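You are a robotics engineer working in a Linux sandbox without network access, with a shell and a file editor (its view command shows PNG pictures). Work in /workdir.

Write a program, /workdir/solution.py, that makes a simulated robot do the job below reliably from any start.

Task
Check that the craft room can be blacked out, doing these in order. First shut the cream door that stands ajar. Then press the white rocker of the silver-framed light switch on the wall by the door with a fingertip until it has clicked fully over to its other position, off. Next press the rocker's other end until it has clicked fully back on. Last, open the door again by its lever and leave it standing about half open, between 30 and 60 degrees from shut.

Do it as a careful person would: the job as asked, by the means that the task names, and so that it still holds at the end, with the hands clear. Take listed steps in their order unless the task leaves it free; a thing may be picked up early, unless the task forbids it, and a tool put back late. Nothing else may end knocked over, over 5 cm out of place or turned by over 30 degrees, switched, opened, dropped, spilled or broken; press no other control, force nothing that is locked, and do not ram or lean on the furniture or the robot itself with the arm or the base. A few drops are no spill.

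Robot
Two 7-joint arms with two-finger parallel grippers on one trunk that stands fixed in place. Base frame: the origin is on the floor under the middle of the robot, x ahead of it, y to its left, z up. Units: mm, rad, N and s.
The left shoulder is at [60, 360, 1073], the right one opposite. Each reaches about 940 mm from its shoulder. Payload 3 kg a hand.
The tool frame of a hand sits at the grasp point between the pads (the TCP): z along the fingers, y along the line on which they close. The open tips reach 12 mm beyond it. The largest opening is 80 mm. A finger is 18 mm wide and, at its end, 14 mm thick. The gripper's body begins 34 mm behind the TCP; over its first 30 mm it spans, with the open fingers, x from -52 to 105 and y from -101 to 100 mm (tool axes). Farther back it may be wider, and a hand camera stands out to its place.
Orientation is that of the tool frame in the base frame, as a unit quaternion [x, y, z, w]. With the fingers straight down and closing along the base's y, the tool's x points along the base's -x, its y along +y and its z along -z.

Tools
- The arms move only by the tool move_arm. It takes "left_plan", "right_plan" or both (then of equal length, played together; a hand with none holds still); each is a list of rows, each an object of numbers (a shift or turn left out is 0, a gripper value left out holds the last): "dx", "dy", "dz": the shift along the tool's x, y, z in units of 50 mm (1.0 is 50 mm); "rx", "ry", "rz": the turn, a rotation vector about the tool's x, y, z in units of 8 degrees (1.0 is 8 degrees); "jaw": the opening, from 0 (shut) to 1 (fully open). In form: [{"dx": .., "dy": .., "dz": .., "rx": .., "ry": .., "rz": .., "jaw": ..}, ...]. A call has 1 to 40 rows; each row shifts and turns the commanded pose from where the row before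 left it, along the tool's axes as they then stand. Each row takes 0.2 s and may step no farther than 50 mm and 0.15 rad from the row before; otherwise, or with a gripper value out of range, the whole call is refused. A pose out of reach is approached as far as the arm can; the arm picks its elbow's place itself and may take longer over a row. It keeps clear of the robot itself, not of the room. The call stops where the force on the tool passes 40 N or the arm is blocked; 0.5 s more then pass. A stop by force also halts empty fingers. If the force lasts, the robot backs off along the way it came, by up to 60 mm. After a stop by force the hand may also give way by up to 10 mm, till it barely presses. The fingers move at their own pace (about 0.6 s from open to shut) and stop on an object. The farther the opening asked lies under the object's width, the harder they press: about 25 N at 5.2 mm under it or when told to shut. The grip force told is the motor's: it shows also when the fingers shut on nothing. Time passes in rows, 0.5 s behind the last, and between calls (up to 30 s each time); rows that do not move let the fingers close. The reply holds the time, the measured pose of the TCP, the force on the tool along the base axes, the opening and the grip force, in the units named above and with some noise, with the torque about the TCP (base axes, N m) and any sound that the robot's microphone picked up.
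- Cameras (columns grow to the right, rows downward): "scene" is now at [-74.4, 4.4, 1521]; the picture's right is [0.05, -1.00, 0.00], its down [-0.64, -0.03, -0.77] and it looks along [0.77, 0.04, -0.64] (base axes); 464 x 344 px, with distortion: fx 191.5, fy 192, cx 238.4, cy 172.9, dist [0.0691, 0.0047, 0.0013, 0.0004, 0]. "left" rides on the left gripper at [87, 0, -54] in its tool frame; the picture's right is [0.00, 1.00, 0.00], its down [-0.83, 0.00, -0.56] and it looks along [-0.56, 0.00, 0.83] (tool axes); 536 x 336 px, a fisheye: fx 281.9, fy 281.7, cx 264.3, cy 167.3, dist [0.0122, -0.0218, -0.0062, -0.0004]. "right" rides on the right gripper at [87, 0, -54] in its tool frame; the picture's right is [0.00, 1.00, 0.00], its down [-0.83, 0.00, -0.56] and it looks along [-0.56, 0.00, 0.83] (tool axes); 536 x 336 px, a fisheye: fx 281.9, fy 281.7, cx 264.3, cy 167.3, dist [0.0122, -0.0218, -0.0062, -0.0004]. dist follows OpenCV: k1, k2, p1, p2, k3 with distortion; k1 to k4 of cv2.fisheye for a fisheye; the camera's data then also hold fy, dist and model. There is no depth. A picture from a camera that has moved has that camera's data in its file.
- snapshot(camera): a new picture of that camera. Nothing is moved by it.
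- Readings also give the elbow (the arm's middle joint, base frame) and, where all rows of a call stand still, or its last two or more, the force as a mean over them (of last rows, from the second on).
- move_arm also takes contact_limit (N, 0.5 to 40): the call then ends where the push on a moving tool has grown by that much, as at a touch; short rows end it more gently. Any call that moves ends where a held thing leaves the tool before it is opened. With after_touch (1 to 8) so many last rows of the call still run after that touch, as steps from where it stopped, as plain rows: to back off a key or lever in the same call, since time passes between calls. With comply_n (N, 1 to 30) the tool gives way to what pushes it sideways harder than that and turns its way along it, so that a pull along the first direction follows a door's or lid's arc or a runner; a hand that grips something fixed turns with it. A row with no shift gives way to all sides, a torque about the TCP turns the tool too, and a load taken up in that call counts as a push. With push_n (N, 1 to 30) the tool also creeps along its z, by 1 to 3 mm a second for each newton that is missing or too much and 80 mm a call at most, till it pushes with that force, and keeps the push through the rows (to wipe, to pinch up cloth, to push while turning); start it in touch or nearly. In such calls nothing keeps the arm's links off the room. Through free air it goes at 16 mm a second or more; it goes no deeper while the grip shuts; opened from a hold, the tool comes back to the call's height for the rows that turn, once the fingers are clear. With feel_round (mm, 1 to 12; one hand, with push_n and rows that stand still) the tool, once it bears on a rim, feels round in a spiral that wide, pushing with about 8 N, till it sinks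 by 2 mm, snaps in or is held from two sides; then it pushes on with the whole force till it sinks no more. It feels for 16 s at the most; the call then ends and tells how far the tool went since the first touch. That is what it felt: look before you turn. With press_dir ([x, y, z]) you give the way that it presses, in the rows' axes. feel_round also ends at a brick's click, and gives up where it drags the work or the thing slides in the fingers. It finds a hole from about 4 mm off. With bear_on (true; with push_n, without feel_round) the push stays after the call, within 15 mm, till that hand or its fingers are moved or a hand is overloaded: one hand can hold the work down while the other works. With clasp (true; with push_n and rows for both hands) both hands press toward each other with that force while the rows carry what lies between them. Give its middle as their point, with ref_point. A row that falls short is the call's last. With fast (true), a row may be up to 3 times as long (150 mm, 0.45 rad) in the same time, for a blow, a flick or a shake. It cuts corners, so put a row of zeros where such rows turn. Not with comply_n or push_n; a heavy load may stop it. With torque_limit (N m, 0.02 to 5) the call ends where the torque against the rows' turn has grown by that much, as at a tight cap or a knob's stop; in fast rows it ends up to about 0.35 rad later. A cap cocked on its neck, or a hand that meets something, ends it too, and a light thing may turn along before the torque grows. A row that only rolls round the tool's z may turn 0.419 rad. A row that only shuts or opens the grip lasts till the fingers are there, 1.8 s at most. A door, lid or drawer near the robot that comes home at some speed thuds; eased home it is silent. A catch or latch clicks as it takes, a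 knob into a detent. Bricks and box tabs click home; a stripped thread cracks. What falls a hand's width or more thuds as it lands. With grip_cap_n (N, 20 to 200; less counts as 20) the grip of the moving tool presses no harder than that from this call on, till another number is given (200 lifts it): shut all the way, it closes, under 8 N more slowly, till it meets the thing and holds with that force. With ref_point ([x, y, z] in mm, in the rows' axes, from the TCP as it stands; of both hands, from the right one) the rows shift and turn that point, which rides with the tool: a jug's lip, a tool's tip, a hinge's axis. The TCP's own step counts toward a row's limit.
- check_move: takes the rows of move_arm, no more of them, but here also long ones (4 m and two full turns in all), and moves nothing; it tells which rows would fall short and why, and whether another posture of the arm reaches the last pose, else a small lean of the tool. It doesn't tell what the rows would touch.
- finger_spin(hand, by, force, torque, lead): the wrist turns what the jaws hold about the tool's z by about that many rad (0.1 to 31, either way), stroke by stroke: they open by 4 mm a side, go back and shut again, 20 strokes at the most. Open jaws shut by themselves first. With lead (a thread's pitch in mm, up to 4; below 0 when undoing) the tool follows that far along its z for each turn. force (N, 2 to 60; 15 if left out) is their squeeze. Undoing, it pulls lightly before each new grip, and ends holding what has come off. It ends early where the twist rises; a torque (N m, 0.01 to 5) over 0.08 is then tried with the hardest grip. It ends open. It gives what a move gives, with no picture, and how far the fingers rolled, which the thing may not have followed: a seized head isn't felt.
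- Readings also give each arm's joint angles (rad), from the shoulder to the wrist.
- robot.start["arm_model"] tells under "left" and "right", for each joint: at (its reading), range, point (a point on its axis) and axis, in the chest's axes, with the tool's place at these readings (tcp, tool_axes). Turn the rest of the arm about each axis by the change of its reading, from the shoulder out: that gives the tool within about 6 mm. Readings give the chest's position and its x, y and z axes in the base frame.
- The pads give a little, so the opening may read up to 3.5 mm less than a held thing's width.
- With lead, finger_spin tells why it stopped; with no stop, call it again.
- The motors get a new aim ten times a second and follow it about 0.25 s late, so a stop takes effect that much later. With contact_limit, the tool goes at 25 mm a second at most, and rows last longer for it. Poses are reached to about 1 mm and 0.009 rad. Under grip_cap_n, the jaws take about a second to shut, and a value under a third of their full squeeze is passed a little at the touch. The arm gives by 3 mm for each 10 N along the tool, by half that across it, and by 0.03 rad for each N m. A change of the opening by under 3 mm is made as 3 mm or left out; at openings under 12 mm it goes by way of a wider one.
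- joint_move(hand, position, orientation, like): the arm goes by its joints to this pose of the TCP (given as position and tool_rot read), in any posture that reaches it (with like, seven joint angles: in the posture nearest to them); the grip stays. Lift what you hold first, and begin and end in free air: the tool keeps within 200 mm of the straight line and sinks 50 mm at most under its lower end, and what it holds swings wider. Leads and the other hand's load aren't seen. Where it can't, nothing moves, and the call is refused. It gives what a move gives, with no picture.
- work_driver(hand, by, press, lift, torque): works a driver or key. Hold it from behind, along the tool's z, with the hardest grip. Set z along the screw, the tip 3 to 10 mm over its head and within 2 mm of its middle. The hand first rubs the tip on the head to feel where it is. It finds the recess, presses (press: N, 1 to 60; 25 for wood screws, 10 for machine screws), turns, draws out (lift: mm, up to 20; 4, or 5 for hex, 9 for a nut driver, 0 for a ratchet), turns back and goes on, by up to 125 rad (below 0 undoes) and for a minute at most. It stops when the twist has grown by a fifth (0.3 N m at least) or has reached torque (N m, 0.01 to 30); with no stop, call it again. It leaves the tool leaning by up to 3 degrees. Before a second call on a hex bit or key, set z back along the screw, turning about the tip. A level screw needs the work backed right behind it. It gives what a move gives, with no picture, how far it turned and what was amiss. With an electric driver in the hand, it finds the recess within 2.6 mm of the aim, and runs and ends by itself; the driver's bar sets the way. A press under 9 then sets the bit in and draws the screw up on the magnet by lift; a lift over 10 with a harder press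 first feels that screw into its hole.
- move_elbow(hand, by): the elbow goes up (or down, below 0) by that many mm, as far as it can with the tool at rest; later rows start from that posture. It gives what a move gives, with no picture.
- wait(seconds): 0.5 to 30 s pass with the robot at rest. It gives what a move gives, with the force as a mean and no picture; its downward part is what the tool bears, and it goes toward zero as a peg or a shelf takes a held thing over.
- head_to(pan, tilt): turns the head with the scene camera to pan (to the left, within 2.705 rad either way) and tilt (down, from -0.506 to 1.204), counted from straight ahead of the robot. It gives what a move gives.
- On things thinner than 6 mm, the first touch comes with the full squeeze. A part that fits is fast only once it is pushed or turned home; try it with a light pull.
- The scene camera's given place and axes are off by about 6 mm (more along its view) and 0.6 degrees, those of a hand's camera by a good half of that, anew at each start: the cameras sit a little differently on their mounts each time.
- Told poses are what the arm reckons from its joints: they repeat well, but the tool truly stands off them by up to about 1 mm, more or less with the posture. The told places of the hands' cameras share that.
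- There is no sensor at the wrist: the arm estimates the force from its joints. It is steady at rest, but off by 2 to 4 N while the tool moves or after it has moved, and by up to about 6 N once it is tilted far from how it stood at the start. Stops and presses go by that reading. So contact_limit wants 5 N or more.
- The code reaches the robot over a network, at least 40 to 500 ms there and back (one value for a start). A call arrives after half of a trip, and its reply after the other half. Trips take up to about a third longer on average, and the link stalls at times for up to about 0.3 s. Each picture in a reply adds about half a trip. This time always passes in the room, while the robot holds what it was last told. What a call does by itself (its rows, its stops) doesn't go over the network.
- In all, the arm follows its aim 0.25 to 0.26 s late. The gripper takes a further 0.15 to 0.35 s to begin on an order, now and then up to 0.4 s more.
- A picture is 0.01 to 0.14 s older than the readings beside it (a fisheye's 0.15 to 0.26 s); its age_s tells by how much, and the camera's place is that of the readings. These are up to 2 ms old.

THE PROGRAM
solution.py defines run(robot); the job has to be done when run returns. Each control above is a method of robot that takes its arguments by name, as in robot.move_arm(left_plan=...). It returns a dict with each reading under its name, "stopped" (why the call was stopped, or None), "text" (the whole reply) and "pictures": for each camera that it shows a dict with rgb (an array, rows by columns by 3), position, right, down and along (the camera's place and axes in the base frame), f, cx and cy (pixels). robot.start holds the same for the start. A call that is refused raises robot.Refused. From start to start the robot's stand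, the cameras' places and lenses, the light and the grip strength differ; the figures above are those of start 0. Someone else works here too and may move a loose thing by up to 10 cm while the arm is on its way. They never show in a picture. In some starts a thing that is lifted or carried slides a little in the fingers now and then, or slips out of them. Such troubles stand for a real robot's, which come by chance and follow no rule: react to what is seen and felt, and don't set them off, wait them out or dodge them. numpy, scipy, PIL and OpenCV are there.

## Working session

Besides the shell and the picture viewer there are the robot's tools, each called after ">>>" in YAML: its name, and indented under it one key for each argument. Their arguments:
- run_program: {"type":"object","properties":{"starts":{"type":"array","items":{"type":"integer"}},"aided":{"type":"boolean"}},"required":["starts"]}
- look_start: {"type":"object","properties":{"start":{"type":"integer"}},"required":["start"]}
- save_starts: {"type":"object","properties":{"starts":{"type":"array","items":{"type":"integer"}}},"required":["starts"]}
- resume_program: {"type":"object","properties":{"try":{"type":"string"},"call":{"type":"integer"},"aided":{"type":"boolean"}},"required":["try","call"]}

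Start 0 reads:
clock: 0.0
left_position: [543.8, 184.1, 1329.8]
left_tool_rot: [0.0, 1.0, 0.0, 0.0]
left_force: [0.0, 0.0, 0.0]
left_ft_torque: [0.0, 0.0, 0.0]
left_opening: 80.0
left_finger_force: 0.1
left_joint angles: [0.22, -0.068, 0.122, 1.477, 0.009, 1.733, 0.342]
left_elbow: [116.9, 337.0, 1394.2]
right_position: [509.0, -296.2, 1329.1]
right_tool_rot: [0.0, 1.0, 0.0, 0.0]
right_force: [0.0, 0.0, 0.0]
right_ft_torque: [0.0, 0.0, 0.0]
right_opening: 80.0
right_finger_force: 0.0
right_joint angles: [0.04, -0.265, 0.082, 1.691, 0.021, 1.714, 0.122]
right_elbow: [56.1, -353.1, 1400.0]
chest position: [-0.0, -0.1, 1072.9]
chest axes: [[1.0, 0.0, 0.0], [0.0, 1.0, 0.0], [0.0, 0.0, 1.0]]
head pan, tilt: [0.049, 0.693]
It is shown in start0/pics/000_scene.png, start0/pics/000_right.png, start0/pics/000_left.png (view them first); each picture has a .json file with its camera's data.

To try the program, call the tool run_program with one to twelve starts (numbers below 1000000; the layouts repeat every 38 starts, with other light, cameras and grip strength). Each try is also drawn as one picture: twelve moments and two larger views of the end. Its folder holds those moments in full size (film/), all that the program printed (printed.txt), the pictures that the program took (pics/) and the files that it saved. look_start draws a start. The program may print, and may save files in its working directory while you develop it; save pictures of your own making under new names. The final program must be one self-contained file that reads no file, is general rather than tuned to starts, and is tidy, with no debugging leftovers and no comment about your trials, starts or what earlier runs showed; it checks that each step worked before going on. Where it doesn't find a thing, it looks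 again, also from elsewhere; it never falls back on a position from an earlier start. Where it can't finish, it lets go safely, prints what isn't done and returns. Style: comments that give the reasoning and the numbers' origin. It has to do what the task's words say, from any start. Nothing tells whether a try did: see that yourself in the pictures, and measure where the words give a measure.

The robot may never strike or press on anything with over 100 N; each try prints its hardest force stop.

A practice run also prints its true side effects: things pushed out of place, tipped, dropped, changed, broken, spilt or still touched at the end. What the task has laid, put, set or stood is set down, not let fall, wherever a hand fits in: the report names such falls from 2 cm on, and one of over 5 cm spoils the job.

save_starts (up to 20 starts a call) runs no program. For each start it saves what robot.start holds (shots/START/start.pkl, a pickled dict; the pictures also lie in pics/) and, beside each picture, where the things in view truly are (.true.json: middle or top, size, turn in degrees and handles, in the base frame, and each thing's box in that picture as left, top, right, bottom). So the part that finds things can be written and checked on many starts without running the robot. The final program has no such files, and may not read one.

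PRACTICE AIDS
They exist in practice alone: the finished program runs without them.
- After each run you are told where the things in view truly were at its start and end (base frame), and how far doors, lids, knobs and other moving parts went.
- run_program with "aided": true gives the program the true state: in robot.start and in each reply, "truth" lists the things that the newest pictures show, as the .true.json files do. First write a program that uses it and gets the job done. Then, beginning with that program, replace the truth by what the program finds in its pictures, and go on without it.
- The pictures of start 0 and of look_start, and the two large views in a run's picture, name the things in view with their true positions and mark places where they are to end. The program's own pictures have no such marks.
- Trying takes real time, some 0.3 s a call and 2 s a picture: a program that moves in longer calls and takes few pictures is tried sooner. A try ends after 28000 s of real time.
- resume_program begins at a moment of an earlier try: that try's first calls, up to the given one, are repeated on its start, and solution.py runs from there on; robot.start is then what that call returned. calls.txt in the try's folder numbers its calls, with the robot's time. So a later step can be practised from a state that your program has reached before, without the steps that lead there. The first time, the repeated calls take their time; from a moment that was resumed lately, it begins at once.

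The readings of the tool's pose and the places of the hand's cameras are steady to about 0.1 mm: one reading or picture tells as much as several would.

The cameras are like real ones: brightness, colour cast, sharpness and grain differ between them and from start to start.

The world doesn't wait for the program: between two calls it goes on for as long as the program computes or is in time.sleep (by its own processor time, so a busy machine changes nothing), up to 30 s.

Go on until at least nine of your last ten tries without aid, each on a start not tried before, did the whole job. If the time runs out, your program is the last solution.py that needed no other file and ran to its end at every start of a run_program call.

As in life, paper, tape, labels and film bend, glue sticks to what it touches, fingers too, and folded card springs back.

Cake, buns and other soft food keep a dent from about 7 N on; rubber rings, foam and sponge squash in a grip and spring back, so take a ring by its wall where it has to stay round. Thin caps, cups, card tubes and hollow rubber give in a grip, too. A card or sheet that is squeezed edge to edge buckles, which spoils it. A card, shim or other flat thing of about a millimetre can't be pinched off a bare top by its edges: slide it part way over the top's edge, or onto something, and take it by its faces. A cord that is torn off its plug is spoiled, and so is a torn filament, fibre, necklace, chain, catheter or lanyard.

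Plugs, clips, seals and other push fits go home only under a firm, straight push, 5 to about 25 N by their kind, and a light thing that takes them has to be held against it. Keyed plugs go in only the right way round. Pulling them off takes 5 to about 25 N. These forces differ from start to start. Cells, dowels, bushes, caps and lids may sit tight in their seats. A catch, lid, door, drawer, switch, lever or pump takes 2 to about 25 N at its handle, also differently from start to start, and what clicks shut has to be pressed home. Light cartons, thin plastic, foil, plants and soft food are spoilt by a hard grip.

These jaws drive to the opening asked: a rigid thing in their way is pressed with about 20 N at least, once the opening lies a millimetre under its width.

```bash
cd /workdir; ls -laR . | head -50; cat start0/pics/*.json; nproc; free -g
```

```text
.:
total 16
drwxr-xr-x  4 agent agent 4096 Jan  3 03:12 .
drwxr-xr-x 22 root  root  4096 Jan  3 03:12 ..
drwxr-xr-x  2 agent agent 4096 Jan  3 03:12 pics
drwxr-xr-x  3 agent agent 4096 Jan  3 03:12 start0

./pics:
total 8
drwxr-xr-x 2 agent agent 4096 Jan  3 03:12 .
drwxr-xr-x 4 agent agent 4096 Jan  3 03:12 ..

./start0:
total 12
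drwxr-xr-x 3 agent agent 4096 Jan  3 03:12 .
drwxr-xr-x 4 agent agent 4096 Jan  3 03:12 ..
drwxr-xr-x 2 agent agent 4096 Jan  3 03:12 pics

./start0/pics:
total 648
drwxr-xr-x 2 agent agent   4096 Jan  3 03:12 .
drwxr-xr-x 3 agent agent   4096 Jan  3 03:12 ..
-rw-r--r-- 1 agent agent    271 Jan  1  1970 000_left.json
-rw-r--r-- 1 agent agent 216327 Jan  1  1970 000_left.png
-rw-r--r-- 1 agent agent    272 Jan  1  1970 000_right.json
-rw-r--r-- 1 agent agent 229335 Jan  1  1970 000_right.png
-rw-r--r-- 1 agent agent    269 Jan  1  1970 000_scene.json
-rw-r--r-- 1 agent agent 193101 Jan  1  1970 000_scene.png
{"position": [458.1, 183.1, 1383.9], "right": [0.0007, 1.0, 0.0009], "down": [0.8261, -0.0011, 0.5635], "along": [0.5635, 0.0004, -0.8261], "f": 281.9, "cx": 264.3, "cy": 167.3, "fy": 281.7, "dist": [0.0122, -0.0218, -0.0062, -0.0004], "model": "fisheye", "age_s": 0.244}{"position": [422.4, -296.6, 1381.8], "right": [0.0001, 1.0, 0.0005], "down": [0.8257, -0.0003, 0.5642], "along": [0.5642, 0.0003, -0.8257], "f": 281.9, "cx": 264.3, "cy": 167.3, "fy": 281.7, "dist": [0.0122, -0.0218, -0.0062, -0.0004], "model": "fisheye", "age_s": 0.215}{"position": [-74.4, 4.4, 1521.0], "right": [0.049, -0.9988, 0.0], "down": [-0.6385, -0.0313, -0.7689], "along": [0.768, 0.0377, -0.6393], "f": 191.5, "cx": 238.4, "cy": 172.9, "fy": 192.0, "dist": [0.0691, 0.0047, 0.0013, 0.0004, 0], "model": "radial", "age_s": 0.088}2
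               total        used        free      shared  buff/cache   available
Mem:               3           0           3           0           0           3
Swap:              0           0           0
```

View /workdir/start0/pics/000_scene.png

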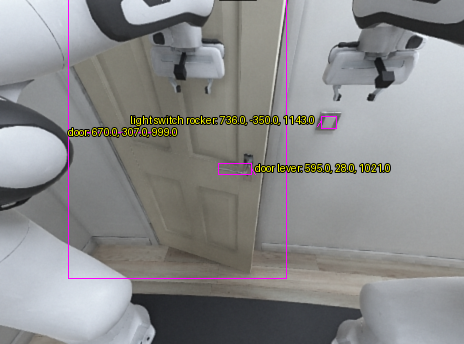

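View /workdir/start0/pics/000_left.png

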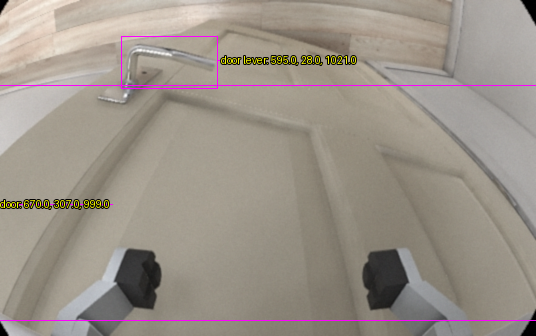

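View /workdir/start0/pics/000_right.png

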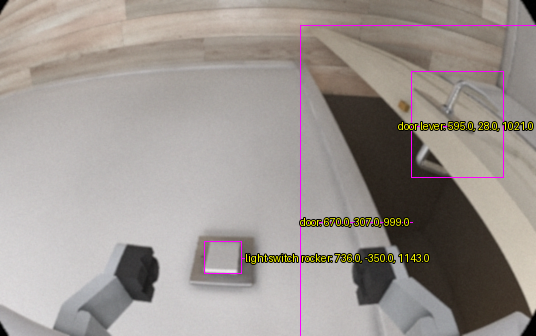

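>>> save_starts:
  starts: [0,1,2,3,4,5,6,7,8,9,10,11,12,13,14,15,16,17,18,19]

```text
shots/0: start.pkl, pics/000_scene.true.json, pics/000_right.true.json, pics/000_left.true.json
shots/1: start.pkl, pics/000_scene.true.json, pics/000_right.true.json, pics/000_left.true.json
shots/2: start.pkl, pics/000_scene.true.json, pics/000_right.true.json, pics/000_left.true.json
shots/3: start.pkl, pics/000_scene.true.json, pics/000_right.true.json, pics/000_left.true.json
shots/4: start.pkl, pics/000_scene.true.json, pics/000_right.true.json, pics/000_left.true.json
shots/5: start.pkl, pics/000_scene.true.json, pics/000_right.true.json, pics/000_left.true.json
shots/6: start.pkl, pics/000_scene.true.json, pics/000_right.true.json, pics/000_left.true.json
shots/7: start.pkl, pics/000_scene.true.json, pics/000_right.true.json, pics/000_left.true.json
shots/8: start.pkl, pics/000_scene.true.json, pics/000_right.true.json, pics/000_left.true.json
shots/9: start.pkl, pics/000_scene.true.json, pics/000_right.true.json, pics/000_left.true.json
shots/10: start.pkl, pics/000_scene.true.json, pics/000_right.true.json, pics/000_left.true.json
shots/11: start.pkl, pics/000_scene.true.json, pics/000_right.true.json, pics/000_left.true.json
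shots/12: start.pkl, pics/000_scene.true.json, pics/000_right.true.json, pics/000_left.true.json
shots/13: start.pkl, pics/000_scene.true.json, pics/000_right.true.json, pics/000_left.true.json
shots/14: start.pkl, pics/000_scene.true.json, pics/000_right.true.json, pics/000_left.true.json
shots/15: start.pkl, pics/000_scene.true.json, pics/000_right.true.json, pics/000_left.true.json
shots/16: start.pkl, pics/000_scene.true.json, pics/000_right.true.json, pics/000_left.true.json
shots/17: start.pkl, pics/000_scene.true.json, pics/000_right.true.json, pics/000_left.true.json
shots/18: start.pkl, pics/000_scene.true.json, pics/000_right.true.json, pics/000_left.true.json
shots/19: start.pkl, pics/000_scene.true.json, pics/000_right.true.json, pics/000_left.true.json
```

>>> look_start:
  start: 1

```text
clock: 0.0
left_position: [578.3, 226.0, 1308.8]
left_tool_rot: [-0.001, 1.0, 0.0, 0.0]
left_force: [0.0, 0.0, 0.0]
left_ft_torque: [0.0, 0.0, 0.0]
left_opening: 79.9
left_finger_force: 0.0
left_joint angles: [0.164, -0.023, 0.087, 1.48, 0.002, 1.684, 0.253]
left_elbow: [133.0, 340.8, 1391.1]
right_position: [535.8, -244.0, 1273.3]
right_tool_rot: [0.0, 1.0, 0.0, 0.0]
right_force: [0.0, 0.0, 0.0]
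right_ft_torque: [0.0, 0.0, 0.0]
right_opening: 79.9
right_finger_force: 0.0
right_joint angles: [0.103, -0.204, 0.119, 1.777, 0.024, 1.569, 0.218]
right_elbow: [74.9, -349.2, 1399.0]
chest position: [0.1, -0.2, 1073.1]
chest axes: [[1.0, 0.0004, 0.0], [-0.0004, 1.0, 0.0], [0.0, 0.0, 1.0]]
head pan, tilt: [0.117, 0.817]
pictures: runs/002_start1/pics/000_scene.png, runs/002_start1/pics/000_right.png, runs/002_start1/pics/000_left.png
```

>>> save_starts:
  starts: [20,21,22,23,24,25,26,27,28,29,30,31,32,33,34,35,36,37]

```text
shots/20: start.pkl, pics/000_scene.true.json, pics/000_right.true.json, pics/000_left.true.json
shots/21: start.pkl, pics/000_scene.true.json, pics/000_right.true.json, pics/000_left.true.json
shots/22: start.pkl, pics/000_scene.true.json, pics/000_right.true.json, pics/000_left.true.json
shots/23: start.pkl, pics/000_scene.true.json, pics/000_right.true.json, pics/000_left.true.json
shots/24: start.pkl, pics/000_scene.true.json, pics/000_right.true.json, pics/000_left.true.json
shots/25: start.pkl, pics/000_scene.true.json, pics/000_right.true.json, pics/000_left.true.json
shots/26: start.pkl, pics/000_scene.true.json, pics/000_right.true.json, pics/000_left.true.json
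shots/27: start.pkl, pics/000_scene.true.json, pics/000_right.true.json, pics/000_left.true.json
shots/28: start.pkl, pics/000_scene.true.json, pics/000_right.true.json, pics/000_left.true.json
shots/29: start.pkl, pics/000_scene.true.json, pics/000_right.true.json, pics/000_left.true.json
shots/30: start.pkl, pics/000_scene.true.json, pics/000_right.true.json, pics/000_left.true.json
shots/31: start.pkl, pics/000_scene.true.json, pics/000_right.true.json, pics/000_left.true.json
shots/32: start.pkl, pics/000_scene.true.json, pics/000_right.true.json, pics/000_left.true.json
shots/33: start.pkl, pics/000_scene.true.json, pics/000_right.true.json, pics/000_left.true.json
shots/34: start.pkl, pics/000_scene.true.json, pics/000_right.true.json, pics/000_left.true.json
shots/35: start.pkl, pics/000_scene.true.json, pics/000_right.true.json, pics/000_left.true.json
shots/36: start.pkl, pics/000_scene.true.json, pics/000_right.true.json, pics/000_left.true.json
shots/37: start.pkl, pics/000_scene.true.json, pics/000_right.true.json, pics/000_left.true.json
```

```bash
cd /workdir; ls shots/0 shots/0/pics; cat shots/0/pics/*.true.json; python3 -c "
import pickle,pprint
s=pickle.load(open('shots/0/start.pkl','rb'))
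for k,v in s.items():
    if k=='pictures':
        for c,p in v.items(): print(c,{a:(b if a!='rgb' else b.shape) for a,b in p.items()})
    else: print(k,repr(v))
"; python3 -V; pip list 2>/dev/null
```

```text
shots/0:
pics
start.pkl

shots/0/pics:
000_left.json
000_left.png
000_left.true.json
000_right.json
000_right.png
000_right.true.json
000_scene.json
000_scene.png
000_scene.true.json
{"time_s": 0.0, "things": [{"name": "door", "centre": [670.0, 307.0, 999.0], "handles": [[522.0, 65.0, 978.0]], "moves": "turns", "axis": [0.0, 0.0, -1.0], "pivot": [748.0, 692.0, 1000.0], "now": 15.0, "shut_open": [0.0, 100.0], "box": [-36, 85, 565, 320]}, {"name": "light switch rocker", "centre": [736.0, -350.0, 1143.0], "handles": [[736.0, -350.0, 1123.0]], "moves": "turns", "axis": [0.0, -1.0, 0.0], "pivot": [737.0, -350.0, 1143.0], "now": 7.0, "shut_open": [-7.0, 7.0]}, {"name": "door lever", "centre": [595.0, 28.0, 1021.0], "handles": [[528.0, 78.0, 1022.0]], "moves": "turns", "axis": [-0.97, 0.26, 0.0], "pivot": [566.0, -5.0, 1020.0], "now": -0.0, "shut_open": [0.0, 40.0], "box": [121, 36, 217, 88]}]}{"time_s": 0.0, "things": [{"name": "door", "centre": [670.0, 307.0, 999.0], "handles": [[522.0, 65.0, 978.0]], "moves": "turns", "axis": [0.0, 0.0, -1.0], "pivot": [748.0, 692.0, 1000.0], "now": 15.0, "shut_open": [0.0, 100.0], "box": [300, 25, 566, 420]}, {"name": "light switch rocker", "centre": [736.0, -350.0, 1143.0], "handles": [[736.0, -350.0, 1123.0]], "moves": "turns", "axis": [0.0, -1.0, 0.0], "pivot": [737.0, -350.0, 1143.0], "now": 7.0, "shut_open": [-7.0, 7.0], "box": [204, 241, 241, 273]}, {"name": "door lever", "centre": [595.0, 28.0, 1021.0], "handles": [[528.0, 78.0, 1022.0]], "moves": "turns", "axis": [-0.97, 0.26, 0.0], "pivot": [566.0, -5.0, 1020.0], "now": -0.0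, "shut_open": [0.0, 40.0], "box": [411, 71, 503, 177]}]}{"time_s": 0.0, "things": [{"name": "door", "centre": [670.0, 307.0, 999.0], "handles": [[522.0, 65.0, 978.0]], "moves": "turns", "axis": [0.0, 0.0, -1.0], "pivot": [748.0, 692.0, 1000.0], "now": 15.0, "shut_open": [0.0, 100.0], "box": [68, -8, 286, 278]}, {"name": "light switch rocker", "centre": [736.0, -350.0, 1143.0], "handles": [[736.0, -350.0, 1123.0]], "moves": "turns", "axis": [0.0, -1.0, 0.0], "pivot": [737.0, -350.0, 1143.0], "now": 7.0, "shut_open": [-7.0, 7.0], "box": [321, 116, 336, 128]}, {"name": "door lever", "centre": [595.0, 28.0, 1021.0], "handles": [[528.0, 78.0, 1022.0]], "moves": "turns", "axis": [-0.97, 0.26, 0.0], "pivot": [566.0, -5.0, 1020.0], "now": -0.0, "shut_open": [0.0, 40.0], "box": [218, 163, 251, 174]}]}stopped None
text 'clock: 0.0\nleft_position: [543.8, 184.1, 1329.8]\nleft_tool_rot: [0.0, 1.0, 0.0, 0.0]\nleft_force: [0.0, 0.0, 0.0]\nleft_ft_torque: [0.0, 0.0, 0.0]\nleft_opening: 80.0\nleft_finger_force: 0.1\nleft_joint angles: [0.22, -0.068, 0.122, 1.477, 0.009, 1.733, 0.342]\nleft_elbow: [116.9, 337.0, 1394.2]\nright_position: [509.0, -296.2, 1329.1]\nright_tool_rot: [0.0, 1.0, 0.0, 0.0]\nright_force: [0.0, 0.0, 0.0]\nright_ft_torque: [0.0, 0.0, 0.0]\nright_opening: 80.0\nright_finger_force: 0.0\nright_joint angles: [0.04, -0.265, 0.082, 1.691, 0.021, 1.714, 0.122]\nright_elbow: [56.1, -353.1, 1400.0]\nchest position: [-0.0, -0.1, 1072.9]\nchest axes: [[1.0, 0.0, 0.0], [0.0, 1.0, 0.0], [0.0, 0.0, 1.0]]\nhead pan, tilt: [0.049, 0.693]'
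clock 0.0
left_position [543.8, 184.1, 1329.8]
left_tool_rot [0.0, 1.0, 0.0, 0.0]
left_force [0.0, 0.0, 0.0]
left_ft_torque [0.0, 0.0, 0.0]
left_opening 80.0
left_finger_force 0.1
left_joint angles [0.22, -0.068, 0.122, 1.477, 0.009, 1.733, 0.342]
left_elbow [116.9, 337.0, 1394.2]
right_position [509.0, -296.2, 1329.1]
right_tool_rot [0.0, 1.0, 0.0, 0.0]
right_force [0.0, 0.0, 0.0]
right_ft_torque [0.0, 0.0, 0.0]
right_opening 80.0
right_finger_force 0.0
right_joint angles [0.04, -0.265, 0.082, 1.691, 0.021, 1.714, 0.122]
right_elbow [56.1, -353.1, 1400.0]
chest position [-0.0, -0.1, 1072.9]
chest axes [[1.0, 0.0, 0.0], [0.0, 1.0, 0.0], [0.0, 0.0, 1.0]]
head pan, tilt [0.049, 0.693]
scene {'position': array([ -74.4,    4.4, 1521. ]), 'right': array([ 0.049 , -0.9988,  0.    ]), 'down': array([-0.6385, -0.0313, -0.7689]), 'along': array([ 0.768 ,  0.0377, -0.6393]), 'f': 191.5, 'cx': 238.4, 'cy': 172.9, 'fy': 192.0, 'dist': array([0.0691, 0.0047, 0.0013, 0.0004, 0.    ]), 'model': 'radial', 'age_s': 0.088, 'rgb': (344, 464, 3)}
right {'position': array([ 422.4, -296.6, 1381.8]), 'right': array([1.e-04, 1.e+00, 5.e-04]), 'down': array([ 8.257e-01, -3.000e-04,  5.642e-01]), 'along': array([ 5.642e-01,  3.000e-04, -8.257e-01]), 'f': 281.9, 'cx': 264.3, 'cy': 167.3, 'fy': 281.7, 'dist': array([ 0.0122, -0.0218, -0.0062, -0.0004]), 'model': 'fisheye', 'age_s': 0.215, 'rgb': (336, 536, 3)}
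left {'position': array([ 458.1,  183.1, 1383.9]), 'right': array([7.e-04, 1.e+00, 9.e-04]), 'down': array([ 0.8261, -0.0011,  0.5635]), 'along': array([ 5.635e-01,  4.000e-04, -8.261e-01]), 'f': 281.9, 'cx': 264.3, 'cy': 167.3, 'fy': 281.7, 'dist': array([ 0.0122, -0.0218, -0.0062, -0.0004]), 'model': 'fisheye', 'age_s': 0.244, 'rgb': (336, 536, 3)}
arm_model {'left': {'at': [0.21956, -0.06754, 0.122, 1.47655, 0.0082, 1.73241, 0.34261], 'range': [[-2.86234, 2.86234], [-1.72788, 1.72788], [-2.86234, 2.86234], [0.10472, 3.03687], [-2.86234, 2.86234], [-0.57596, 3.12414], [-3.64774, 2.07694]], 'point': [[60.0, 360.0, 0.0], [60.0, 360.0, 0.0], [39.2, 364.6, 315.3], [116.7, 337.1, 320.8], [461.0, 213.5, 463.9], [461.0, 213.5, 463.9], [543.8, 184.0, 356.9]], 'axis': [[0.0, 0.0, -1.0], [0.2178, 0.976, 0.0], [0.0659, -0.0147, -0.9977], [0.3347, 0.9423, 0.0082], [-0.9296, 0.3316, -0.1607], [0.336, 0.9419, 0.0001], [0.0002, -0.0002, 1.0]], 'slides': [False, False, False, False, False, False, False], 'tcp': [543.8, 184.0, 256.9], 'tool_axes': [[-1.0, 0.0001, 0.0002], [0.0001, 1.0, 0.0002], [-0.0002, 0.0002, -1.0]]}, 'right': {'at': [0.04032, -0.26494, 0.08133, 1.6914, 0.02129, 1.71356, 0.12165], 'range': [[-2.86234, 2.86234], [-1.72788, 1.72788], [-2.86234, 2.86234], [0.10472, 3.03687], [-2.86234, 2.86234], [-0.57596, 3.12414], [-3.64774, 2.07694]], 'point': [[60.0, -360.0, 0.0], [60.0, -360.0, 0.0], [-22.7, -363.3, 305.0], [56.4, -353.4, 326.5], [421.7, -306.9, 463.1], [421.7, -306.9, 463.1], [509.1, -296.2, 356.1]], 'axis': [[0.0, 0.0, 1.0], [-0.0403, 0.9992, 0.0], [-0.2616, -0.0106, 0.9651], [-0.1185, 0.9927, -0.0213], [0.9824, 0.1204, 0.143], [-0.1216, 0.9926, -0.0002], [0.0008, -0.0001, -1.0]], 'slides': [False, False, False, False, False, False, False], 'tcp': [509.2, -296.2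, 256.1], 'tool_axes': [[-1.0, -0.0002, -0.0008], [-0.0002, 1.0, -0.0001], [0.0008, -0.0001, -1.0]]}}
Python 3.13.15
```

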